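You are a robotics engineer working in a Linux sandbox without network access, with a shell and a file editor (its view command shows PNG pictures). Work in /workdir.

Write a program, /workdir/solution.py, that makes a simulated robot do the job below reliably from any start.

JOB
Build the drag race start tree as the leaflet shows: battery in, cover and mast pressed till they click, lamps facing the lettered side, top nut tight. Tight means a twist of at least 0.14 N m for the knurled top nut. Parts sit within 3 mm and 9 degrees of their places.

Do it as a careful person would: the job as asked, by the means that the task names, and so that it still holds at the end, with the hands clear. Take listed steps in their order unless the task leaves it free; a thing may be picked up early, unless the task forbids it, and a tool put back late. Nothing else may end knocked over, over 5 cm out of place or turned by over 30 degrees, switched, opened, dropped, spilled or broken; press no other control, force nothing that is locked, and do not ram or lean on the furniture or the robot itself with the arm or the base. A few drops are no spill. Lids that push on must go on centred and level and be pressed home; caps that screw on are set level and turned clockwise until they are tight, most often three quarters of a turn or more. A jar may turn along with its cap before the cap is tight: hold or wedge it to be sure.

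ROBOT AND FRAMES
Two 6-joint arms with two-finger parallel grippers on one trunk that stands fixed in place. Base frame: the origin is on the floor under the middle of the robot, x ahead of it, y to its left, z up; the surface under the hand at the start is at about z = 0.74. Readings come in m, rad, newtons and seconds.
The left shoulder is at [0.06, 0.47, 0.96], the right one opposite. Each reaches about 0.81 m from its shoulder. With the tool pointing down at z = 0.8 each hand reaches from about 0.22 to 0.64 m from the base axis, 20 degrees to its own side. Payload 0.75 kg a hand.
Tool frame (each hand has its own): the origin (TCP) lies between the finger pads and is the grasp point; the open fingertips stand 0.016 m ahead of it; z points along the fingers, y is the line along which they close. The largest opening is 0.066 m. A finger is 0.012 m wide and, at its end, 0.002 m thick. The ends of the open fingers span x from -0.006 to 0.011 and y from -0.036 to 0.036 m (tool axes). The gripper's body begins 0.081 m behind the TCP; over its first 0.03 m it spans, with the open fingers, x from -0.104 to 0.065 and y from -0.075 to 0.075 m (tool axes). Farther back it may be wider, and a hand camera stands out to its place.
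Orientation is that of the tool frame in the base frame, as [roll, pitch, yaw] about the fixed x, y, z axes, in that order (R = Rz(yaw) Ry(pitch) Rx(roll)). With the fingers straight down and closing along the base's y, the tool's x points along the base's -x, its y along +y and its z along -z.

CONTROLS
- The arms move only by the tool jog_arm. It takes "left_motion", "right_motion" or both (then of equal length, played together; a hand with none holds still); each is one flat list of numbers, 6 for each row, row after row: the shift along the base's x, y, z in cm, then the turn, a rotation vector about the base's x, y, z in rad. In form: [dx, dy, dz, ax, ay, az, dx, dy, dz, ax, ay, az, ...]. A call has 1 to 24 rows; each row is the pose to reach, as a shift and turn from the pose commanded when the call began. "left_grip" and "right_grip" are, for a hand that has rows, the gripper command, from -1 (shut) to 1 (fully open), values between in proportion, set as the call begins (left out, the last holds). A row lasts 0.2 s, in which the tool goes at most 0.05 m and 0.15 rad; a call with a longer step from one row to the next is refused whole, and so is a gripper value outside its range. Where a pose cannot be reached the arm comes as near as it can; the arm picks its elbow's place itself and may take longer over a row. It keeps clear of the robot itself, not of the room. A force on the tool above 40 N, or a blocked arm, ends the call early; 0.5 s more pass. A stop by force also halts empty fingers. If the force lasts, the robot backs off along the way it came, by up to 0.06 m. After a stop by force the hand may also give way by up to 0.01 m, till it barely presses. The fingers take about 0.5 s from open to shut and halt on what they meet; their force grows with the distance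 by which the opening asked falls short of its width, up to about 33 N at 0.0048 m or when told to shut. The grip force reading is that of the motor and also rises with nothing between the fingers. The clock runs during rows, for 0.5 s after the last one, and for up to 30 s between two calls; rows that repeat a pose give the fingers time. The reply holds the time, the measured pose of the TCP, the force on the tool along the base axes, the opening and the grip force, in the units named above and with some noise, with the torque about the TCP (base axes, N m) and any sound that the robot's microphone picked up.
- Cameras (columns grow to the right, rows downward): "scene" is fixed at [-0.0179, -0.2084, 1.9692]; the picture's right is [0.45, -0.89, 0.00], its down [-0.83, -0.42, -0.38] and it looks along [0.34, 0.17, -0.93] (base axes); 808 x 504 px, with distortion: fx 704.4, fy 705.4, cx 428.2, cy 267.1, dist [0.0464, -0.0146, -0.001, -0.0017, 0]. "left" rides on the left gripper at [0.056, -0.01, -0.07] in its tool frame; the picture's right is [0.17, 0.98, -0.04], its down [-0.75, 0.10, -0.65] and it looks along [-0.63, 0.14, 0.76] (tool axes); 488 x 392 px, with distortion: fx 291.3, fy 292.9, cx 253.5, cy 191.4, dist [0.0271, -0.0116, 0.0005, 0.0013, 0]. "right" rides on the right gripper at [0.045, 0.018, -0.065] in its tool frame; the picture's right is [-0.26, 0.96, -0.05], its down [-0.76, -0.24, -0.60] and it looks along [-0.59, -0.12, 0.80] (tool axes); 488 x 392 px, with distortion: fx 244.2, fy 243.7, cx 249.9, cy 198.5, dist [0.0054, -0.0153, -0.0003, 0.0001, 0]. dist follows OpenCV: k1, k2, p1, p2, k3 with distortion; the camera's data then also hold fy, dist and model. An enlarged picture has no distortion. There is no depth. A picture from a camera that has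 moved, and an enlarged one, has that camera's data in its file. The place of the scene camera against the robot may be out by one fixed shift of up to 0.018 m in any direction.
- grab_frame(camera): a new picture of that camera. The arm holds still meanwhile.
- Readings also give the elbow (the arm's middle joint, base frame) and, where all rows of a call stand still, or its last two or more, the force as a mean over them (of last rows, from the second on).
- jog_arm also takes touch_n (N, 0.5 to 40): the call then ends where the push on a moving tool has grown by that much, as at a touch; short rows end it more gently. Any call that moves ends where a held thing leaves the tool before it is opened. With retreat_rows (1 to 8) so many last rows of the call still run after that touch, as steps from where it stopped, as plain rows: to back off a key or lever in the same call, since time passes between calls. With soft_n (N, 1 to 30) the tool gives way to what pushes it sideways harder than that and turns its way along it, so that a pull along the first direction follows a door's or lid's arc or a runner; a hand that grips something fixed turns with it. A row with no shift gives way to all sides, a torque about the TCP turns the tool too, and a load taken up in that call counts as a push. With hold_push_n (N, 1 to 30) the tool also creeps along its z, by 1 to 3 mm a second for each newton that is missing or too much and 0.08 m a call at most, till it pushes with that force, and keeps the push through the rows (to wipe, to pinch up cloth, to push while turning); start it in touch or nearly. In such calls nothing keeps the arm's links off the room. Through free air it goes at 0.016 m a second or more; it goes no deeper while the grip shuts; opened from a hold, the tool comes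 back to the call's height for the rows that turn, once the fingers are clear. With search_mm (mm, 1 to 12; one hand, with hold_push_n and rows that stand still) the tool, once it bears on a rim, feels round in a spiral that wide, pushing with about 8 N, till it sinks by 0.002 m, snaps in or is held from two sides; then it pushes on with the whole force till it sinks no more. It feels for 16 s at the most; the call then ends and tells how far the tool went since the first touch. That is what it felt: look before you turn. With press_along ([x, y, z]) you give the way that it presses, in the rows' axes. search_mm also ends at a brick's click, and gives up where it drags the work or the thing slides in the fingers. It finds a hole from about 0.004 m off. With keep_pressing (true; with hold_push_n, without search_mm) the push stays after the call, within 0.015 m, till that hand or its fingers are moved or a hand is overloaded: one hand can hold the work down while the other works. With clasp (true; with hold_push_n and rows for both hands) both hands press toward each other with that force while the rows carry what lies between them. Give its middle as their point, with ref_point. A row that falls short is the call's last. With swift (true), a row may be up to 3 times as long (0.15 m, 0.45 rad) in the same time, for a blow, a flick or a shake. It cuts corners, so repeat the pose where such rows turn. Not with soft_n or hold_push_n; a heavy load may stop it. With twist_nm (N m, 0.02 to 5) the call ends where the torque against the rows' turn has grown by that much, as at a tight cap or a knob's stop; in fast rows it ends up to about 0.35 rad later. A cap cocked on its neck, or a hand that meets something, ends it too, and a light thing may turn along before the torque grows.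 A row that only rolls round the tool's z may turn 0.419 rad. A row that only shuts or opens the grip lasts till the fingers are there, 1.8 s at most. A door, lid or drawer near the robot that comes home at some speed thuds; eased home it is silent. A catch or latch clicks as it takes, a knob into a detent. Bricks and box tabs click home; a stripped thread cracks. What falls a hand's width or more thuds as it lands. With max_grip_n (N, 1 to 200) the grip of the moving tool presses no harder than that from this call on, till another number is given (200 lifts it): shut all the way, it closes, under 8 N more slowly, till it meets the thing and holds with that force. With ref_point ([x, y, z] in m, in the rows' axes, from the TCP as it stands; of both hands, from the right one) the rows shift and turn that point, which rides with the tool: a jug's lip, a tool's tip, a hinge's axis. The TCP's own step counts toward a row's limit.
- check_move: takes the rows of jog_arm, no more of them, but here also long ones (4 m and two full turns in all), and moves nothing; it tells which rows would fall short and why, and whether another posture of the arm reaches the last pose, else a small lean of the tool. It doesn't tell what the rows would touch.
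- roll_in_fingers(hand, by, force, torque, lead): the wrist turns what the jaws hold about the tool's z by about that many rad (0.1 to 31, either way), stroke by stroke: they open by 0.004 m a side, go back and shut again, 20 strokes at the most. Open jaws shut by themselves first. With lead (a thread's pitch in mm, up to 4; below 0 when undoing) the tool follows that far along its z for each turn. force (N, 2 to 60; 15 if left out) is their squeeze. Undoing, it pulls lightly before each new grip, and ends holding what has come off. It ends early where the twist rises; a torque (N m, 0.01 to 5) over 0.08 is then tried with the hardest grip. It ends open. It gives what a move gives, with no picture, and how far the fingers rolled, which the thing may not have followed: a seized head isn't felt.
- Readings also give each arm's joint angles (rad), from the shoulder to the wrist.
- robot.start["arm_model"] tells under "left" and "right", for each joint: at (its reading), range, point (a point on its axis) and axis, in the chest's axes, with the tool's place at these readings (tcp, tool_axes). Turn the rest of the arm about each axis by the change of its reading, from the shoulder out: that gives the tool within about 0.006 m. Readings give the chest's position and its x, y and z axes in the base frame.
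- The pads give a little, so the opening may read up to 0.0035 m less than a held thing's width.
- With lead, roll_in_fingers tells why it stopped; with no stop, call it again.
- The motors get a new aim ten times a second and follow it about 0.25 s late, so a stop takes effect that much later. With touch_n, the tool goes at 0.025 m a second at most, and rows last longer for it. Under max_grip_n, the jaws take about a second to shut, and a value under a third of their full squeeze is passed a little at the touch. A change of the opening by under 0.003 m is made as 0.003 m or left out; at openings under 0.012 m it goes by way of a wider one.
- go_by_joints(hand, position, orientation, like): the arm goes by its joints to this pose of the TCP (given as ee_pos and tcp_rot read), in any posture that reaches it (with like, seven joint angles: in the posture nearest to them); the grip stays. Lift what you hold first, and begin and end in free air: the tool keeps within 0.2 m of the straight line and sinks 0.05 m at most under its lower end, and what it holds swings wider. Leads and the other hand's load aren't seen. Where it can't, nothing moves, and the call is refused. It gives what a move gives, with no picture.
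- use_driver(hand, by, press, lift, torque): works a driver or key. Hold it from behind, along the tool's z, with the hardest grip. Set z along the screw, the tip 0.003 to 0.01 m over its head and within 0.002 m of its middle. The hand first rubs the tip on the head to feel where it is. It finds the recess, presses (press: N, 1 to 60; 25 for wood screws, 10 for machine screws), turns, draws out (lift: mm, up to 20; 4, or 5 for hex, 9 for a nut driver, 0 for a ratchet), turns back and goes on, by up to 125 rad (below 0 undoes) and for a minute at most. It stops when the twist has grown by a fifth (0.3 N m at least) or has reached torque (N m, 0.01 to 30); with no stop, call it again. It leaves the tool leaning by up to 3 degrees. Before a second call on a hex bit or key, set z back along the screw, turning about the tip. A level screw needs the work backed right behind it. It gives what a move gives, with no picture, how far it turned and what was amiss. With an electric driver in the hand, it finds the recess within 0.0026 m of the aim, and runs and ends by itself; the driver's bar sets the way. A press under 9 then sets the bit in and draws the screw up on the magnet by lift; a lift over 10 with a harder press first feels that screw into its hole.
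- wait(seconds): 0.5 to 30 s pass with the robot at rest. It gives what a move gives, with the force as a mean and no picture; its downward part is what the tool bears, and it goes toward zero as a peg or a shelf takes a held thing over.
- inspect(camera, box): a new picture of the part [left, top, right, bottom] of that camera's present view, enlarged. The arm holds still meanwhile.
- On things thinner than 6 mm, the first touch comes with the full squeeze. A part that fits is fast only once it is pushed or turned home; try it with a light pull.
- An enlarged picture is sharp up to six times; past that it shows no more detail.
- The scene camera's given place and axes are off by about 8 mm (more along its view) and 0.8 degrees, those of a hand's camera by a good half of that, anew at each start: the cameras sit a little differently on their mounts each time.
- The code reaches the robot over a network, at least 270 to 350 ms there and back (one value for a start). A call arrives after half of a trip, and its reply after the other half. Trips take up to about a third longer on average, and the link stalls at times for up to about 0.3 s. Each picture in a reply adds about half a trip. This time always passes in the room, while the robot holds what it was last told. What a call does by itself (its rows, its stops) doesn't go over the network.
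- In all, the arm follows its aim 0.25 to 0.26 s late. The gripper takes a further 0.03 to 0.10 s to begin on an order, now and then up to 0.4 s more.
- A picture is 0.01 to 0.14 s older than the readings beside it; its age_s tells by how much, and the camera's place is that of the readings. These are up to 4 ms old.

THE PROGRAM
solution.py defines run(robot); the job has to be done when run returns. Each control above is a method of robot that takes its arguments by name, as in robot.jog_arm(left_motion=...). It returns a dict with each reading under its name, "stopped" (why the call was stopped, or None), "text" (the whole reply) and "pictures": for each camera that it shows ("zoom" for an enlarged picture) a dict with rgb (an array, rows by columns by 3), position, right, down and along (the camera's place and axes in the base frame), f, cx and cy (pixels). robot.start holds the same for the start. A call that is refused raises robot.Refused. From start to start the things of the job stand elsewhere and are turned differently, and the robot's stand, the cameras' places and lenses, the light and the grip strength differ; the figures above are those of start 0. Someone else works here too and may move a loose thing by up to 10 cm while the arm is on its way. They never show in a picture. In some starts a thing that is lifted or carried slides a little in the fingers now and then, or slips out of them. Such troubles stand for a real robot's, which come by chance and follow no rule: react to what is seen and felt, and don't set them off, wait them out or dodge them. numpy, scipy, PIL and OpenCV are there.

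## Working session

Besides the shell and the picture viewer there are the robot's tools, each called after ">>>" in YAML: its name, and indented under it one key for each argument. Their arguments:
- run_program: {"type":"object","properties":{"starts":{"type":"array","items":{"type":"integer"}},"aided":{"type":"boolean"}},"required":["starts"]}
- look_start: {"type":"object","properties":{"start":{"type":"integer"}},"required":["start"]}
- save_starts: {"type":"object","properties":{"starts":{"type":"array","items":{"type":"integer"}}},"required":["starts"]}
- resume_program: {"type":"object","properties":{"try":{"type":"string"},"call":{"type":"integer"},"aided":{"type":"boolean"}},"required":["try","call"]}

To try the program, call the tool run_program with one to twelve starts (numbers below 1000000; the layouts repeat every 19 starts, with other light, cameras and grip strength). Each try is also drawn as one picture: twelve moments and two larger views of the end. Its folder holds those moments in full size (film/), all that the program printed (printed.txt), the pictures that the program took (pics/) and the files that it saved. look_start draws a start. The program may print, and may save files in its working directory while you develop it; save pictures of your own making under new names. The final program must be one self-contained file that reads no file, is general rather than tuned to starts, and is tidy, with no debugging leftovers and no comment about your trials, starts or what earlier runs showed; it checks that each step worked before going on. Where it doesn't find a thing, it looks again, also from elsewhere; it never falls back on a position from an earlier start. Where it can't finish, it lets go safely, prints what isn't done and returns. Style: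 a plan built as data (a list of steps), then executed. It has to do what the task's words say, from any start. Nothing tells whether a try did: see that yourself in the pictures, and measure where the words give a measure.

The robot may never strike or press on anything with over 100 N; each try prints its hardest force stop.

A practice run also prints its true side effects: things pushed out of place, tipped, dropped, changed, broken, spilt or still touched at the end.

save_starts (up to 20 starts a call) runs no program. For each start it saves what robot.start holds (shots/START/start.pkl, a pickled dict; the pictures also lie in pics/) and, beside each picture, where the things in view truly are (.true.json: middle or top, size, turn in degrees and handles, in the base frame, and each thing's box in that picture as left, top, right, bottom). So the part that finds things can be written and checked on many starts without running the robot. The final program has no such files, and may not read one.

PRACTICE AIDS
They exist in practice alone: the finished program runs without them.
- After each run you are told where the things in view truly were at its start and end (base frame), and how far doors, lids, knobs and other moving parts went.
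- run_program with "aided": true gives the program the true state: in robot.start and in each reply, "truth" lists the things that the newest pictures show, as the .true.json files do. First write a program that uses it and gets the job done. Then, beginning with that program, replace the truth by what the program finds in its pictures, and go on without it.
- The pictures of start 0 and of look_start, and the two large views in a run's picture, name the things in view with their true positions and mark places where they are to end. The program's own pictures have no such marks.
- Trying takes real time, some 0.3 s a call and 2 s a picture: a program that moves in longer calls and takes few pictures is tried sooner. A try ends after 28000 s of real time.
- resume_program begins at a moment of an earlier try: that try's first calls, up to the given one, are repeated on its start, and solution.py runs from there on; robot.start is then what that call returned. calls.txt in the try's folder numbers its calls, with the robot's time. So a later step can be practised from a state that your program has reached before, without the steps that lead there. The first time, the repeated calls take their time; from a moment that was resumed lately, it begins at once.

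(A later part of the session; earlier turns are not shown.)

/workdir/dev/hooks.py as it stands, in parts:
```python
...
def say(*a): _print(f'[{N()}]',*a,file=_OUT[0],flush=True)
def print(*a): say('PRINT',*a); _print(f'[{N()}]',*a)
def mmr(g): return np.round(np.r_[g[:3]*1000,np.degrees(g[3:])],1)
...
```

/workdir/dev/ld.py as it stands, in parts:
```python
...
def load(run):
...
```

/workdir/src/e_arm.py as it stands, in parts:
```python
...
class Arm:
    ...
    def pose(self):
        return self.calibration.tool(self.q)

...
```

>>> run_program:
  starts: [0,2,3,4,5,6]

```text
start 0: the program ran to its end; ended at 483 s after 198 calls; force stops 0; side effects: none; picture: runs/025_start0/film.png
truly, at the start (base frame, m): start tree base middle [0.399, -0.147, 0.759], turned -115.0 degrees; block battery middle [0.599, -0.163, 0.749], turned 127.0 degrees; red lamp pod middle [0.473, 0.19, 0.751], turned 99.0 degrees; green lamp pod middle [0.505, 0.067, 0.751], turned 78.0 degrees; amber lamp pod middle [0.302, 0.135, 0.751], turned -14.0 degrees; amber lamp pod middle [0.342, -0.023, 0.751], turned 98.0 degrees; amber lamp pod middle [0.535, 0.135, 0.751], turned 122.0 degrees; white lamp pod middle [0.431, 0.287, 0.751], turned 139.0 degrees; battery cover middle [0.415, 0.036, 0.752], turned 84.0 degrees; square mast middle [0.528, -0.111, 0.825], turned -78.0 degrees; knurled top nut middle [0.529, -0.028, 0.75], turned -66.0 degrees; boxed car middle [0.578, -0.345, 0.753], turned -32.0 degrees; start tree leaflet middle [0.682, 0.096, 0.871], turned -78.0 degrees
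truly, at the end (base frame, m): start tree base middle [0.399, -0.147, 0.759], turned -115.0 degrees; red lamp pod middle [0.473, 0.19, 0.751], turned 99.0 degrees; green lamp pod middle [0.505, 0.067, 0.751], turned 78.0 degrees; amber lamp pod middle [0.302, 0.135, 0.751], turned -14.0 degrees; amber lamp pod middle [0.342, -0.023, 0.751], turned 98.0 degrees; amber lamp pod middle [0.535, 0.135, 0.751], turned 122.0 degrees; white lamp pod middle [0.431, 0.287, 0.751], turned 139.0 degrees; battery cover middle [0.382, -0.184, 0.77], turned 65.0 degrees; square mast middle [0.412, -0.12, 0.839], turned -25.0 degrees; knurled top nut middle [0.529, -0.028, 0.75], turned -66.0 degrees
truly, parts that move: flat teal box inner wall turns from 90 (shut) to 0 (open) degrees: 0 at the start, 0 to 0 on the way, 0 at the end; flat teal box wall top turns from 90 (shut) to 0 (open) degrees: -0 at the start, -0 to -0 on the way, -0 at the end; flat teal box front wall turns from 90 (shut) to 0 (open) degrees: -0 at the start, -0 to -0 on the way, -0 at the end; flat teal box right front ear turns from 90 (shut) to 0 (open) degrees: -0 at the start, -0 to -0 on the way, -0 at the end; flat teal box left front ear turns from 90 (shut) to 0 (open) degrees: -0 at the start, -0 to -0 on the way, -0 at the end; flat teal box left side turns from 90 (shut) to 0 (open) degrees: 0 at the start, 0 to 0 on the way, 0 at the end; flat teal box left back ear turns from 90 (shut) to 0 (open) degrees: 0 at the start, 0 to 0 on the way, 0 at the end; flat teal box left lid wing turns from 90 (shut) to 0 (open) degrees: 0 at the start, 0 to 0 on the way, 0 at the end
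[183] press the mast in till it clicks: the right arm was stopped: stopped in row 4 (right hand): the held thing left the tool; the commanded pose is now the measured one
[198] press the mast in till it clicks: no way was found to bring the mast within reach
[198] press the mast in till it clicks: no way was found to bring the mast within reach
[198] press the mast in till it clicks: no way was found to bring the mast within reach
[198] press the mast in till it clicks: no way was found to bring the mast within reach
[198] press the mast in till it clicks: no way was found to bring the mast within reach
[198] Not done: press the mast in till it clicks; slide on lamp pod 1 (red); slide on lamp pod 2 (green); slide on lamp pod 3 (amber); slide on lamp pod 4 (amber); slide on lamp pod 5 (amber); slide on lamp pod 6 (white); screw the top nut tight
[198] END real 479 s cpu 39 s pics 50

start 2: the program ran to its end; ended at 850 s after 229 calls; force stops 1, the hardest at 40 N; side effects: tree battery is still touched; picture: runs/025_start2/film.png
truly, at the start (base frame, m): start tree base middle [0.496, -0.014, 0.766], turned -106.0 degrees; block battery middle [0.442, 0.161, 0.757], turned 45.0 degrees; red lamp pod middle [0.509, 0.097, 0.758], turned -93.0 degrees; green lamp pod middle [0.462, 0.216, 0.758], turned -43.0 degrees; amber lamp pod middle [0.353, 0.047, 0.758], turned 79.0 degrees; amber lamp pod middle [0.327, -0.049, 0.758], turned 54.0 degrees; amber lamp pod middle [0.275, -0.232, 0.758], turned 152.0 degrees; white lamp pod middle [0.438, 0.087, 0.758], turned 175.0 degrees; battery cover middle [0.411, 0.008, 0.759], turned 43.0 degrees; square mast middle [0.442, -0.176, 0.827], turned -101.0 degrees; knurled top nut middle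 [0.355, 0.173, 0.758], turned 115.0 degrees; boxed car middle [0.372, -0.364, 0.794], turned 72.0 degrees; start tree leaflet middle [0.66, -0.025, 0.88], turned -101.0 degrees
truly, at the end (base frame, m): start tree base middle [0.371, -0.105, 0.777], turned -106.0 degrees; block battery middle [0.101, -0.744, 1.017], turned 13.0 degrees; red lamp pod middle [0.509, 0.097, 0.758], turned -93.0 degrees; green lamp pod middle [0.462, 0.216, 0.758], turned -43.0 degrees; amber lamp pod middle [0.353, 0.047, 0.758], turned 79.0 degrees; amber lamp pod middle [0.277, -0.122, 0.758], turned 55.0 degrees; amber lamp pod middle [0.275, -0.232, 0.758], turned 152.0 degrees; white lamp pod middle [0.43, 0.087, 0.758], turned 164.0 degrees; battery cover middle [0.366, -0.018, 0.763], turned -19.0 degrees; square mast middle [0.442, -0.176, 0.827], turned -101.0 degrees; knurled top nut middle [0.355, 0.173, 0.758], turned 115.0 degrees; flat teal box right front ear middle [0.227, -0.663, 0.749], turned to -0.0 degrees (shut 90.0, open 0.0); boxed car middle [0.29, -0.779, 0.76], turned -11.0 degrees; flat teal box inner wall middle [0.199, -0.558, 0.749], turned to 0.0 degrees (shut 90.0, open 0.0); flat teal box wall top middle [0.223, -0.563, 0.749], turned to -0.0 degrees (shut 90.0, open 0.0); flat teal box right side middle [0.318, -0.68, 0.749], turned to 0.0 degrees (shut 90.0, open 0.0)
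truly, parts that move: flat teal box back wall turns from 90 (shut) to 0 (open) degrees: -0 at the start, -0 to -0 on the way, -0 at the end; flat teal box right back ear turns from 90 (shut) to 0 (open) degrees: 0 at the start, 0 to 0 on the way, 0 at the end; flat teal box left back ear turns from 90 (shut) to 0 (open) degrees: 0 at the start, 0 to 0 on the way, 0 at the end; flat teal box lid turns from 90 (shut) to 0 (open) degrees: -0 at the start, -0 to -0 on the way, -0 at the end; flat teal box right front ear turns from 90 (shut) to 0 (open) degrees: -0 at the start, -0 to -0 on the way, -0 at the end; flat teal box inner wall turns from 90 (shut) to 0 (open) degrees: 0 at the start, 0 to 0 on the way, 0 at the end; flat teal box wall top turns from 90 (shut) to 0 (open) degrees: -0 at the start, -0 to -0 on the way, -0 at the end; flat teal box right side turns from 90 (shut) to 0 (open) degrees: 0 at the start, 0 to 0 on the way, 0 at the end
[44] bring the base within reach: the amber pod is not where it was
[70] bring the base within reach: the left arm was stopped: stopped in row 4 (left hand): the force on the tool passed its limit at 40 N (the readings are from after the stop); the commanded pose is now the measured one
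[79] bring the base within reach: the base is not where it was
[131] lay the battery in its bay: the base is not where it was
[151] lay the battery in its bay: the base was not found
[170] lay the battery in its bay: the base was not found
[189] lay the battery in its bay: the base was not found
[208] lay the battery in its bay: the base was not found
[227] lay the battery in its bay: the base was not found
[227] Not done: lay the battery in its bay; press the cover on till it clicks; press the mast in till it clicks; slide on lamp pod 1 (red); slide on lamp pod 2 (green); slide on lamp pod 3 (amber); slide on lamp pod 4 (amber); slide on lamp pod 5 (amber); slide on lamp pod 6 (white); screw the top nut tight
[229] END real 1220 s cpu 430 s pics 123

start 3: the program ran to its end; ended at 203 s after 77 calls; force stops 7, the hardest at 40 N; side effects: tree base is still touched; picture: runs/025_start3/film.png
truly, at the start (base frame, m): start tree base middle [0.493, -0.038, 0.752], turned -77.0 degrees; block battery middle [0.485, 0.113, 0.742], turned -179.0 degrees; red lamp pod middle [0.327, -0.017, 0.743], turned -13.0 degrees; green lamp pod middle [0.318, 0.068, 0.743], turned -87.0 degrees; amber lamp pod middle [0.502, 0.188, 0.743], turned -40.0 degrees; amber lamp pod middle [0.401, 0.145, 0.743], turned -148.0 degrees; amber lamp pod middle [0.426, 0.071, 0.743], turned -79.0 degrees; white lamp pod middle [0.38, -0.205, 0.743], turned -105.0 degrees; battery cover middle [0.368, -0.095, 0.744], turned -128.0 degrees; square mast middle [0.526, -0.211, 0.817], turned -87.0 degrees; knurled top nut middle [0.402, 0.012, 0.743], turned 24.0 degrees; boxed car middle [0.555, -0.414, 0.772], turned 69.0 degrees; start tree leaflet middle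 [0.71, -0.03, 0.864], turned -87.0 degrees
truly, at the end (base frame, m): start tree base middle [0.377, -0.146, 0.762], turned 148.0 degrees; block battery middle [0.485, 0.113, 0.742], turned -179.0 degrees; red lamp pod middle [0.327, 0.001, 0.743], turned -10.0 degrees; green lamp pod middle [0.318, 0.068, 0.743], turned -87.0 degrees; amber lamp pod middle [0.502, 0.188, 0.743], turned -40.0 degrees; amber lamp pod middle [0.401, 0.145, 0.743], turned -148.0 degrees; amber lamp pod middle [0.426, 0.071, 0.743], turned -79.0 degrees; white lamp pod middle [0.461, -0.3, 0.743], turned 3.0 degrees; battery cover middle [0.337, -0.035, 0.744], turned -107.0 degrees; square mast middle [0.526, -0.211, 0.817], turned -87.0 degrees; knurled top nut middle [0.402, 0.012, 0.743], turned 24.0 degrees; boxed car middle [0.555, -0.414, 0.772], turned 69.0 degrees; start tree leaflet middle [0.71, -0.03, 0.864], turned -87.0 degrees; flat teal box left front ear middle [0.422, -0.539, 0.733], turned to -0.0 degrees (shut 90.0, open 0.0); flat teal box left side middle [0.514, -0.534, 0.733], turned to 0.0 degrees (shut 90.0, open 0.0); flat teal box left back ear middle [0.604, -0.529, 0.733], turned to 0.0 degrees (shut 90.0, open 0.0)
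truly, parts that move: flat teal box wall top turns from 90 (shut) to 0 (open) degrees: -0 at the start, -0 to -0 on the way, -0 at the end; flat teal box inner wall turns from 90 (shut) to 0 (open) degrees: 0 at the start, 0 to 0 on the way, 0 at the end; flat teal box left front ear turns from 90 (shut) to 0 (open) degrees: -0 at the start, -0 to -0 on the way, -0 at the end; flat teal box front wall turns from 90 (shut) to 0 (open) degrees: -0 at the start, -0 to -0 on the way, -0 at the end; flat teal box left side turns from 90 (shut) to 0 (open) degrees: 0 at the start, 0 to 0 on the way, 0 at the end; flat teal box right front ear turns from 90 (shut) to 0 (open) degrees: -0 at the start, -0 to -0 on the way, -0 at the end; flat teal box left back ear turns from 90 (shut) to 0 (open) degrees: 0 at the start, 0 to 0 on the way, 0 at the end; flat teal box left lid wing turns from 90 (shut) to 0 (open) degrees: 0 at the start, 0 to 0 on the way, 0 at the end
[66] bring the base within reach: the right arm was stopped: stopped in row 4 (right hand): the force on the tool passed its limit at 40 N (the readings are from after the stop); the commanded pose is now the measured one
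[68] bring the base within reach: the right arm was stopped: stopped in row 8 (right hand): the force on the tool passed its limit at 40 N (the readings are from after the stop); the commanded pose is now the measured one
[70] bring the base within reach: the right arm was stopped: stopped in row 9 (right hand): the force on the tool passed its limit at 40 N (the readings are from after the stop); the commanded pose is now the measured one
[72] bring the base within reach: the right arm was stopped: stopped in row 15 (right hand): the force on the tool passed its limit at 40 N (the readings are from after the stop); the commanded pose is now the measured one
[74] bring the base within reach: the right arm was stopped: stopped in row 12 (right hand): the force on the tool passed its limit at 40 N (the readings are from after the stop); the commanded pose is now the measured one
[76] bring the base within reach: the right arm was stopped: stopped in row 11 (right hand): the force on the tool passed its limit at 40 N (the readings are from after the stop); the commanded pose is now the measured one
[76] Not done: bring the base within reach; lay the battery in its bay; press the cover on till it clicks; press the mast in till it clicks; slide on lamp pod 1 (red); slide on lamp pod 2 (green); slide on lamp pod 3 (amber); slide on lamp pod 4 (amber); slide on lamp pod 5 (amber); slide on lamp pod 6 (white); screw the top nut tight
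[77] The hands may not be clear: the right arm was stopped: stopped in row 6 (right hand): the force on the tool passed its limit at 40 N (the readings are from after the stop); the commanded pose is now the measured one
[77] END real 210 s cpu 29 s pics 24

start 4: the program ran to its end; ended at 1270 s after 512 calls; force stops 1, the hardest at 40 N; side effects: none; picture: runs/025_start4/film.png
truly, at the start (base frame, m): start tree base middle [0.488, 0.194, 0.768], turned -83.0 degrees; block battery middle [0.336, -0.008, 0.758], turned -177.0 degrees; red lamp pod middle [0.403, -0.021, 0.76], turned 137.0 degrees; green lamp pod middle [0.287, 0.25, 0.76], turned -120.0 degrees; amber lamp pod middle [0.431, 0.044, 0.76], turned 153.0 degrees; amber lamp pod middle [0.452, 0.308, 0.76], turned 59.0 degrees; amber lamp pod middle [0.346, 0.091, 0.76], turned -51.0 degrees; white lamp pod middle [0.522, 0.04, 0.76], turned 96.0 degrees; battery cover middle [0.389, -0.15, 0.761], turned 149.0 degrees; square mast middle [0.473, -0.087, 0.836], turned -90.0 degrees; knurled top nut middle [0.486, -0.014, 0.759], turned -66.0 degrees; boxed car middle [0.462, -0.284, 0.767], turned 26.0 degrees; start tree leaflet middle [0.666, 0.084, 0.88], turned -90.0 degrees; flat teal box left side middle [0.446, -0.409, 0.749], turned to 0.0 degrees (shut 90.0, open 0.0); flat teal box left front ear middle [0.353, -0.41, 0.749], turned to -0.0 degrees (shut 90.0, open 0.0); flat teal box left back ear middle [0.536, -0.409, 0.749], turned to 0.0 degrees (shut 90.0, open 0.0)
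truly, at the end (base frame, m): start tree base middle [0.325, -0.013, 0.768], turned -81.0 degrees; block battery middle [0.331, -0.053, 0.777], turned -81.0 degrees; red lamp pod middle [0.316, 0.017, 0.799], turned -82.0 degrees; green lamp pod middle [0.316, 0.017, 0.821], turned -81.0 degrees; amber lamp pod middle [0.316, 0.018, 0.886], turned -81.0 degrees; amber lamp pod middle [0.316, 0.017, 0.843], turned -81.0 degrees; amber lamp pod middle [0.316, 0.017, 0.864], turned -81.0 degrees; white lamp pod middle [0.316, 0.017, 0.908], turned -81.0 degrees; battery cover middle [0.332, -0.054, 0.779], turned -81.0 degrees; square mast middle [0.32, 0.018, 0.85], turned 9.0 degrees; knurled top nut middle [0.32, 0.018, 0.937], turned 150.0 degrees; flat teal box right front ear middle [0.355, -0.606, 0.749], turned to -0.0 degrees (shut 90.0, open 0.0); flat teal box inner wall middle [0.307, -0.509, 0.749], turned to 0.0 degrees (shut 90.0, open 0.0); flat teal box wall top middle [0.331, -0.509, 0.749], turned to -0.0 degrees (shut 90.0, open 0.0)
truly, parts that move: flat teal box left side turns from 90 (shut) to 0 (open) degrees: 0 at the start, 0 to 0 on the way, 0 at the end; flat teal box left front ear turns from 90 (shut) to 0 (open) degrees: -0 at the start, -0 to -0 on the way, -0 at the end; flat teal box left back ear turns from 90 (shut) to 0 (open) degrees: 0 at the start, 0 to 0 on the way, 0 at the end; flat teal box right back ear turns from 90 (shut) to 0 (open) degrees: 0 at the start, 0 to 0 on the way, 0 at the end; flat teal box back wall turns from 90 (shut) to 0 (open) degrees: -0 at the start, -0 to -0 on the way, -0 at the end; flat teal box right lid wing turns from 90 (shut) to 0 (open) degrees: 0 at the start, 0 to 0 on the way, 0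 at the end; flat teal box right front ear turns from 90 (shut) to 0 (open) degrees: -0 at the start, -0 to -0 on the way, -0 at the end; flat teal box inner wall turns from 90 (shut) to 0 (open) degrees: 0 at the start, 0 to 0 on the way, 0 at the end
[78] bring the base within reach: the left arm was stopped: stopped in row 4 (left hand): the force on the tool passed its limit at 40 N (the readings are from after the stop); the commanded pose is now the measured one
[269] slide on lamp pod 3 (amber): the amber pod lies otherwise than it seemed
[272] slide on lamp pod 3 (amber): the amber pod lies otherwise than it seemed
[487] screw the top nut tight: the nut is not on the stud
[500] screw the top nut tight: the right arm was stopped: stopped in row 6 (right hand): the held thing left the tool; the commanded pose is now the measured one
[512] screw the top nut tight: no way was found to bring the nut within reach
[512] screw the top nut tight: no way was found to bring the nut within reach
[512] screw the top nut tight: no way was found to bring the nut within reach
[512] screw the top nut tight: no way was found to bring the nut within reach
[512] Not done: screw the top nut tight
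[512] END real 1297 s cpu 93 s pics 97

start 5: the program ran to its end; ended at 1211 s after 361 calls; force stops 0; side effects: tree lamp is still touched; picture: runs/025_start5/film.png
truly, at the start (base frame, m): start tree base middle [0.409, -0.145, 0.76], turned -7.0 degrees; block battery middle [0.414, 0.094, 0.749], turned -146.0 degrees; red lamp pod middle [0.344, 0.024, 0.751], turned 107.0 degrees; green lamp pod middle [0.498, 0.011, 0.751], turned 160.0 degrees; amber lamp pod middle [0.284, -0.165, 0.751], turned -122.0 degrees; amber lamp pod middle [0.422, 0.026, 0.751], turned -126.0 degrees; amber lamp pod middle [0.268, -0.352, 0.751], turned -96.0 degrees; white lamp pod middle [0.531, 0.101, 0.751], turned -147.0 degrees; battery cover middle [0.361, -0.244, 0.752], turned -62.0 degrees; square mast middle [0.475, -0.265, 0.825], turned -96.0 degrees; knurled top nut middle [0.533, -0.281, 0.75], turned 114.0 degrees; boxed car middle [0.372, -0.518, 0.752], turned 7.0 degrees; flat teal box left front ear middle [0.317, -0.572, 0.74], turned to -0.0 degrees (shut 90.0, open 0.0); flat teal box left side middle [0.41, -0.582, 0.74], turned to 0.0 degrees (shut 90.0, open 0.0); flat teal box left back ear middle [0.499, -0.592, 0.74], turned to 0.0 degrees (shut 90.0, open 0.0); flat teal box front wall middle [0.308, -0.669, 0.74], turned to -0.0 degrees (shut 90.0, open 0.0)
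truly, at the end (base frame, m): start tree base middle [0.409, -0.145, 0.76], turned -7.0 degrees; block battery middle [0.449, -0.15, 0.768], turned -7.0 degrees; red lamp pod middle [0.378, -0.145, 0.789], turned -10.0 degrees; green lamp pod middle [0.378, -0.145, 0.81], turned -7.0 degrees; amber lamp pod middle [0.284, -0.165, 0.751], turned -122.0 degrees; amber lamp pod middle [0.109, -0.74, 1.015], turned 102.0 degrees; amber lamp pod middle [0.268, -0.352, 0.751], turned -96.0 degrees; white lamp pod middle [0.531, 0.101, 0.751], turned -147.0 degrees; battery cover middle [0.449, -0.15, 0.77], turned -7.0 degrees; square mast middle [0.379, -0.141, 0.838], turned -7.0 degrees; knurled top nut middle [0.533, -0.281, 0.75], turned 114.0 degrees; flat teal box inner wall middle [0.259, -0.664, 0.74], turned to 0.0 degrees (shut 90.0, open 0.0); flat teal box right front ear middle [0.295, -0.767, 0.74], turned to -0.0 degrees (shut 90.0, open 0.0); flat teal box wall top middle [0.284, -0.667, 0.74], turned to -0.0 degrees (shut 90.0, open 0.0); flat teal box front wall middle [0.308, -0.669, 0.74], turned to -0.0 degrees (shut 90.0, open 0.0); boxed car middle [0.331, -0.868, 0.752], turned 41.0 degrees
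truly, parts that move: flat teal box left front ear turns from 90 (shut) to 0 (open) degrees: -0 at the start, -0 to -0 on the way, -0 at the end; flat teal box left side turns from 90 (shut) to 0 (open) degrees: 0 at the start, 0 to 0 on the way, 0 at the end; flat teal box left back ear turns from 90 (shut) to 0 (open) degrees: 0 at the start, 0 to 0 on the way, 0 at the end; flat teal box front wall turns from 90 (shut) to 0 (open) degrees: -0 at the start, -0 to -0 on the way, -0 at the end; flat teal box inner wall turns from 90 (shut) to 0 (open) degrees: 0 at the start, 0 to 0 on the way, 0 at the end; flat teal box right front ear turns from 90 (shut) to 0 (open) degrees: -0 at the start, -0 to -0 on the way, -0 at the end; flat teal box wall top turns from 90 (shut) to 0 (open) degrees: -0 at the start, -0 to -0 on the way, -0 at the end; flat teal box back wall turns from 90 (shut) to 0 (open) degrees: -0 at the start, -0 to -0 on the way, -0 at the end
[273] slide on lamp pod 3 (amber): the base is not where it was
[291] slide on lamp pod 3 (amber): the base was not found
[308] slide on lamp pod 3 (amber): the base was not found
[325] slide on lamp pod 3 (amber): the base was not found
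[342] slide on lamp pod 3 (amber): the base was not found
[359] slide on lamp pod 3 (amber): the base was not found
[359] Not done: slide on lamp pod 3 (amber); slide on lamp pod 4 (amber); slide on lamp pod 5 (amber); slide on lamp pod 6 (white); screw the top nut tight
[361] END real 1589 s cpu 409 s pics 119

start 6: the program ran to its end; ended at 123 s after 39 calls; force stops 0; side effects: none; picture: runs/025_start6/film.png
truly, at the start (base frame, m): start tree base middle [0.411, -0.244, 0.762], turned 42.0 degrees; block battery middle [0.46, 0.001, 0.752], turned 103.0 degrees; red lamp pod middle [0.38, -0.121, 0.754], turned 29.0 degrees; green lamp pod middle [0.515, -0.094, 0.754], turned -14.0 degrees; amber lamp pod middle [0.316, -0.024, 0.754], turned 58.0 degrees; amber lamp pod middle [0.53, 0.002, 0.754], turned 77.0 degrees; amber lamp pod middle [0.302, -0.144, 0.754], turned 84.0 degrees; white lamp pod middle [0.266, -0.226, 0.754], turned -134.0 degrees; battery cover middle [0.333, -0.334, 0.755], turned -120.0 degrees; square mast middle [0.428, -0.367, 0.822], turned -103.0 degrees; knurled top nut middle [0.307, -0.383, 0.754], turned -97.0 degrees; boxed car middle [0.361, -0.605, 0.757], turned 44.0 degrees; flat teal box left side middle [0.327, -0.674, 0.744], turned to 0.0 degrees (shut 90.0, open 0.0); flat teal box left back ear middle [0.415, -0.694, 0.744], turned to 0.0 degrees (shut 90.0, open 0.0); start tree leaflet middle [0.655, -0.245, 0.876], turned -103.0 degrees; flat teal box left lid wing middle [0.499, -0.724, 0.744], turned to 0.0 degrees (shut 90.0, open 0.0)
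truly, at the end (base frame, m): start tree base middle [0.411, -0.244, 0.762], turned 42.0 degrees; block battery middle [0.46, 0.001, 0.752], turned 103.0 degrees; red lamp pod middle [0.38, -0.121, 0.754], turned 29.0 degrees; green lamp pod middle [0.515, -0.094, 0.754], turned -14.0 degrees; amber lamp pod middle [0.316, -0.024, 0.754], turned 58.0 degrees; amber lamp pod middle [0.53, 0.002, 0.754], turned 77.0 degrees; amber lamp pod middle [0.302, -0.144, 0.754], turned 84.0 degrees; white lamp pod middle [0.266, -0.226, 0.754], turned -134.0 degrees; battery cover middle [0.333, -0.334, 0.755], turned -120.0 degrees; square mast middle [0.428, -0.367, 0.822], turned -103.0 degrees; knurled top nut middle [0.307, -0.383, 0.754], turned -97.0 degrees; flat teal box inner wall middle [0.168, -0.738, 0.744], turned to 0.0 degrees (shut 90.0, open 0.0); flat teal box wall top middle [0.192, -0.743, 0.744], turned to -0.0 degrees (shut 90.0, open 0.0); flat teal box front wall middle [0.216, -0.749, 0.744], turned to -0.0 degrees (shut 90.0, open 0.0); flat teal box right front ear middle [0.192, -0.844, 0.744], turned to -0.0 degrees (shut 90.0, open 0.0); flat teal box left front ear middle [0.236, -0.653, 0.744], turned to -0.0 degrees (shut 90.0, open 0.0)
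truly, parts that move: flat teal box left side turns from 90 (shut) to 0 (open) degrees: 0 at the start, 0 to 0 on the way, 0 at the end; flat teal box left back ear turns from 90 (shut) to 0 (open) degrees: 0 at the start, 0 to 0 on the way, 0 at the end; flat teal box left lid wing turns from 90 (shut) to 0 (open) degrees: 0 at the start, 0 to 0 on the way, 0 at the end; flat teal box back wall turns from 90 (shut) to 0 (open) degrees: -0 at the start, -0 to -0 on the way, -0 at the end; flat teal box right back ear turns from 90 (shut) to 0 (open) degrees: 0 at the start, 0 to 0 on the way, 0 at the end; flat teal box right side turns from 90 (shut) to 0 (open) degrees: 0 at the start, 0 to 0 on the way, 0 at the end; flat teal box left front ear turns from 90 (shut) to 0 (open) degrees: -0 at the start, -0 to -0 on the way, -0 at the end; flat teal box front wall turns from 90 (shut) to 0 (open) degrees: -0 at the start, -0 to -0 on the way, -0 at the end
[37] lay the battery in its bay: no way was found to bring the battery within reach
[37] lay the battery in its bay: no way was found to bring the battery within reach
[37] lay the battery in its bay: no way was found to bring the battery within reach
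[37] lay the battery in its bay: no way was found to bring the battery within reach
[37] lay the battery in its bay: no way was found to bring the battery within reach
[37] lay the battery in its bay: no way was found to bring the battery within reach
[37] Not done: lay the battery in its bay; press the cover on till it clicks; press the mast in till it clicks; slide on lamp pod 1 (red); slide on lamp pod 2 (green); slide on lamp pod 3 (amber); slide on lamp pod 4 (amber); slide on lamp pod 5 (amber); slide on lamp pod 6 (white); screw the top nut tight
[39] END real 124 s cpu 36 s pics 19
```

```bash
cd /workdir && sed -i "s/^def print(\*a): say('PRINT',\*a); _print(f'\[{N()}\]',\*a)/def print(*a):\n    say('PRINT',*a)\n    if a[0].startswith(('END','Not done')): _print(f'[{N()}]',a[0][:50])/" dev/hooks.py; cat > dev/tq <<'E'
#!/bin/bash
# tq run from to : part of a trace
/workdir/dev/tr $1 | awk -F'[][]' -v a=$2 -v b=$3 '$2>=a && $2<=b' | grep -v -e 'press 0' -e '!jog_arm: stopped' | sed 's/; the commanded pose.*//; s/(the readings are.*//' | cut -c1-150
E
chmod +x dev/tq; dev/tq 025_start0 150 198 | uniq | head -50; echo; dev/tq 025_start3 52 68
```

```text
[150] lower [0.9 -0.2 4.3 -6.2 0.3 0.3] F [5.3 9.6 -3.] w 38.6
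[151] glide [0.6 -0.3 1.2 0. -0.1 -0.] F [3.1 3.5 -1.4] w 38.6
[152] press 10 [1.2 -0.3 1.3 0.1 -0.4 0.] F [-2.1 -2.1 14.1] w 38.6
[153] !jog_arm: None | heard: snap
[153] press 18 [0.5 -0.7 -0.4 -0. -0.2 0.] F [4.1 3.1 18.7] w 38.6
[157] learn [-0.3 -0. -0.6 0.1 0.1 0.] unc 0.6
[158] refit base True 0.91/822 [0.1 0. 0. -0. 0. -0.1]
[158] SEAT cover 0.93/613 0.79/639 [0. -0.1 0.1 -0.3 -0.1 0.1]
[158] ===== press the mast in till it clicks t=407
[159] PICK mast right w12 tilt15 cost2.7
[161] learn [4.6 -0.4 -0.1 0.2 0.8 0.] unc 1.3
[161] refit mast True 0.78/244 [2.8 -0.5 0. -0. 0. 0.2]
[164] home_in 2 calls [0.3 -0.7 1.4 -0.1 0.1 -0.3]
[167] picked w 10.9
[169] learn [-2.3 -2.6 0. 0.7 -0.9 0.] unc 1.1
[170] held mast 0.86/253 [-2. -0.2 1.6 -0. -0.7 -0.1]
[170] refit base True 0.75/250 [-0.1 -0. -0. -0. 0. -0.1]
[170] mouth 0.95/151 [0. 0. -0.]
[176] home_in 5 calls [-0.4 0.4 -0.3 -0. -0.1 0.1]
[177] lower [-0.2 0.9 13.1 0.1 -0. -0.2] F [0.3 1.1 2.4] w 10.9
[178] lower [-0.2 1. 5.2 0. 0.1 -0.3] F [0.2 0.4 3.] w 10.9
[179] lower [0. 1.1 0.1 0.2 -0.1 -0.3] F [1.7 1.6 3.8] w 10.9
[180] press 10 [-0.8 0.4 -1.8 0.2 -0.2 -0.3] F [5.3 4.6 13.2] w 10.9
[181] press 18 [-2.3 -1.2 -2.4 -0.1 -0. -0.2] F [3.3 2.8 19.2] w 11.1
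[182] press 25 [-7.3 -7. -13.2 -1.2 1.3 -0.1] F [10.5 7.9 18.2] w 11.1
[183] PRINT press the mast in till it clicks: the right arm was stopped: stopped in row 4 (right hand): the held thing left the tool
[185] SEARCH
[198] cand mast 0.66/272 0.64/274 0.62/277 0.61/279
[198] find: missing [] scale 1.010
[198] PRINT press the mast in till it clicks: no way was found to bring the mast within reach
[198] PRINT Not done: press the mast in till it clicks; slide on lamp pod 1 (red); slide on lamp pod 2 (green); slide on lamp pod 3 (amber); slide on 
[198] PRINT END real 479 s cpu 39 s pics 50

[56] learn [-0.8 -0.1 -0.9 -0.2 0.2 0.] unc 0.8
[56] refit white pod True 0.92/311 0.78/310 [2. -0.4 -0. -0. 0. 0.1]
[56] CARRY base [-86.9 -140.8 0. 0. -0. 120.]
[56] PICK base right w28 tilt15 cost3.4
[60] learn [2.2 -0.1 1.5 0.1 0.3 -0.] unc 2.0
[60] refit base True 0.85/395 [0.1 0.1 -0. -0. 0. -0.]
[62] home_in 1 calls [-0.4 0.2 -1.5 -0.1 0. -0.2]
[65] picked w 27.8
[66] PRINT bring the base within reach: the right arm was stopped: stopped in row 4 (right hand): the force on the tool passed its limit at 40 N 
[67] !jog_arm: None | stops so far: 1, the hardest at 40 N
[67] CARRY base [-87. -140.9 0. 0. -0. 120.]
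[68] PRINT bring the base within reach: the right arm was stopped: stopped in row 8 (right hand): the force on the tool passed its limit at 40 N 
```

```bash
cd /workdir && cat > dev/t26.py <<'E'
import sys,pickle,numpy as np
np.set_printoptions(precision=3,suppress=True,linewidth=170)
run='/workdir/runs/'+sys.argv[1]; L=pickle.load(open(run+'/log.pkl','rb')); n0=min(pickle.load(open(run+'/states.pkl','rb'))); h=sys.argv[2]
for n in range(int(sys.argv[3]),int(sys.argv[4])+1):
    c,kw,r=L[n-n0]
    if c!='inspect': print(n,np.array(r[h+'_ee_pos']),'F',r[h+'_ft_force'],'M',r[h+'_moment'],'w',r[h+'_width'],r[h+'_grip_force'],np.round(kw.get(h+'_motion',[0])[-6:-3],1))
E
python3 dev/t26.py 025_start3 right 64 70; python3 dev/t26.py 025_start2 left 68 79;  python3 dev/t26.py 025_start4 left 76 87; dev/tq 025_start2 60 100; grep -c . runs/008_start1/calls.txt
```

```text
64 [ 0.478 -0.011  0.771] F [0.3, -0.7, 4.4] M [-0.07, 0.11, 0.03] w 0.0278 32.4 [0. 0. 0.]
65 [ 0.472 -0.016  0.772] F [10.4, 11.8, -18.6] M [0.58, -0.18, -0.05] w 0.0278 33.0 [0.4 0.4 4.9]
66 [ 0.468 -0.021  0.772] F [-8.6, -10.3, -0.5] M [0.31, -0.11, -0.29] w 0.0278 32.7 [-0.5 -7.   3.7]
67 [ 0.468 -0.021  0.772] F [-8.6, -10.9, 0.2] M [0.49, -0.02, -0.2] w 0.0278 33.2 [0. 0. 0.]
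68 [ 0.462 -0.036  0.772] F [-12.4, -16.6, -1.5] M [0.61, -0.14, -0.28] w 0.0278 33.2 [-0.4 -6.3  5. ]
69 [ 0.462 -0.036  0.772] F [-13.2, -15.8, 0.7] M [0.56, -0.09, -0.33] w 0.0278 33.1 [0. 0. 0.]
70 [ 0.455 -0.058  0.772] F [-10.4, -11.7, -0.2] M [0.12, -0.22, -0.37] w 0.0278 32.8 [-0.5 -6.2  5.1]
68 [0.497 0.026 0.777] F [-0.6, 2.6, 1.5] M [-0.27, 0.15, -0.3] w 0.0257 28.8 [0. 0. 0.]
69 [0.491 0.033 0.781] F [5.8, -9.1, -17.2] M [-0.05, -0.09, 0.0] w 0.0257 29.0 [ 0.3 -0.4  4.6]
70 [0.485 0.036 0.782] F [-6.0, 5.6, 0.6] M [-0.12, 0.06, 0.02] w 0.0257 29.7 [-12.9  -9.7   2.9]
71 [0.485 0.036 0.782] F [-5.0, 6.0, 0.8] M [-0.1, 0.05, 0.03] w 0.0257 28.8 [0. 0. 0.]
72 [ 0.366 -0.058  0.805] F [-7.8, 19.9, -4.1] M [0.15, 0.15, -0.1] w 0.0257 28.9 [-11.7 -10.    3.7]
74 [ 0.379 -0.062  0.798] F [-8.1, 15.0, 1.8] M [0.53, 0.07, 0.14] w 0.0257 29.0 [ 1.1 -0.1 -1.8]
75 [ 0.388 -0.065  0.791] F [-4.5, 12.1, 9.0] M [0.49, 0.05, -0.16] w 0.0257 28.8 [ 0.  -0.  -2.4]
76 [ 0.389 -0.066  0.791] F [-7.4, 16.4, -1.4] M [0.18, -0.1, -0.06] w 0.0257 29.0 [ 0.7 -0.5  2.2]
77 [ 0.391 -0.068  0.794] F [-3.0, 7.1, 0.2] M [0.12, 0.02, -0.05] w 0.0398 0.0 [0. 0. 0.]
78 [ 0.391 -0.072  0.839] F [0.7, -2.3, -5.1] M [-0.13, -0.1, 0.05] w 0.0398 0.0 [ 0.2 -0.4  5.8]
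76 [0.485 0.226 0.791] F [-3.8, 1.1, 4.4] M [-0.4, -0.1, 0.09] w 0.029 23.8 [0. 0. 0.]
77 [0.476 0.232 0.796] F [5.2, -4.2, -22.1] M [0.17, -0.07, 0.15] w 0.029 23.6 [ 0.6 -0.4  4.5]
78 [0.468 0.236 0.8  ] F [0.4, 0.6, -1.6] M [-0.1, -0.05, -0.03] w 0.029 23.7 [-20.4 -25.8   3.8]
79 [0.468 0.236 0.8  ] F [0.0, -0.2, -1.9] M [-0.09, -0.03, -0.01] w 0.029 23.4 [0. 0. 0.]
80 [ 0.283 -0.015  0.825] F [-8.8, 18.0, -9.7] M [0.28, 0.06, -0.09] w 0.029 24.9 [-18.5 -26.    3.9]
82 [ 0.295 -0.019  0.8  ] F [-10.4, 17.4, -8.8] M [0.42, 0.04, 0.07] w 0.029 24.1 [ 1.4 -0.6 -2.2]
83 [ 0.295 -0.021  0.795] F [-7.0, 13.2, -6.4] M [0.42, 0.14, 0.03] w 0.029 24.3 [ 0.  -0.  -0.8]
84 [ 0.294 -0.022  0.797] F [-1.8, 5.2, -10.4] M [0.46, 0.06, 0.1] w 0.029 24.1 [-0.2 -0.2  0.7]
85 [ 0.296 -0.026  0.801] F [0.8, 0.0, -5.0] M [-0.03, -0.07, 0.04] w 0.043 0.0 [0. 0. 0.]
86 [ 0.299 -0.032  0.861] F [-0.3, 0.3, -4.7] M [-0.11, -0.05, -0.08] w 0.043 0.1 [ 0.3 -0.2  6. ]
[63] learn [-2.4 0.9 -0.7 -0.3 0.5 -0.5] unc 3.6
[63] refit base True 0.87/338 [0.1 -0.2 -0. 0. 0. -0.]
[66] home_in 2 calls [0.6 -0.1 0.6 -0. -0.2 0.1]
[69] picked w 25.7
[70] PRINT bring the base within reach: the left arm was stopped: stopped in row 4 (left hand): the force on the tool passed its limit at 40 N 
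[71] !jog_arm: None | stops so far: 1, the hardest at 40 N
[71] CARRY base [-108. -109. 0. -0. -0. 0.]
[72] !jog_arm: None | stops so far: 1, the hardest at 40 N
[73] learn [-0.3 -1.3 1.7 -0.1 -0.2 -0.1] unc 1.5
[73] held base 0.86/352 [1.7 0.1 1.7 0.1 5.1 -0.2]
[74] !jog_arm: None | stops so far: 1, the hardest at 40 N
[75] !jog_arm: None | stops so far: 1, the hardest at 40 N
[76] !jog_arm: None | stops so far: 1, the hardest at 40 N
[77] !jog_arm: None | stops so far: 1, the hardest at 40 N
[78] !jog_arm: None | stops so far: 1, the hardest at 40 N
[79] learn [0.6 -0.4 0.5 -0. -0.1 -0.] unc 0.8
[79] refit base False 0.42/283 [0. 0. 0. 0. 0. 0.]
[79] PRINT bring the base within reach: the base is not where it was
[80] !jog_arm: None | stops so far: 1, the hardest at 40 N
[80] SEARCH
[81] !jog_arm: None | stops so far: 1, the hardest at 40 N
[82] !jog_arm: None | stops so far: 1, the hardest at 40 N
[83] !jog_arm: None | stops so far: 1, the hardest at 40 N
[94] cand white pod 0.88/304 0.58/269 0.58/261 0.54/269 0.56/187 0.62/142
[94] cand base 0.66/522 0.50/515
[94] cand cover 0.74/338 0.61/361 0.53/341 0.62/191 0.55/251 0.61/191
[94] find: missing [] scale 0.930
[94] ===== lay the battery in its bay t=229
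[94] CARRY battery [-150. -204. 0. 0. 0. -25.5]
[94] PICK battery left w26 tilt0 cost3.0
[95] !jog_arm: None | stops so far: 1, the hardest at 40 N
[96] !jog_arm: None | stops so far: 1, the hardest at 40 N
[97] !jog_arm: None | stops so far: 1, the hardest at 40 N
[98] learn [0.9 0.5 -0.9 -0.3 -0. 0.1] unc 1.4
[98] refit battery True 0.92/165 [0.3 -0.1 -0. 0. 0. -0.1]
[99] !jog_arm: None | stops so far: 1, the hardest at 40 N
[100] !jog_arm: None | stops so far: 1, the hardest at 40 N
[100] home_in 1 calls [0.7 -0.1 1.2 0.1 -0. -0.]
233
```

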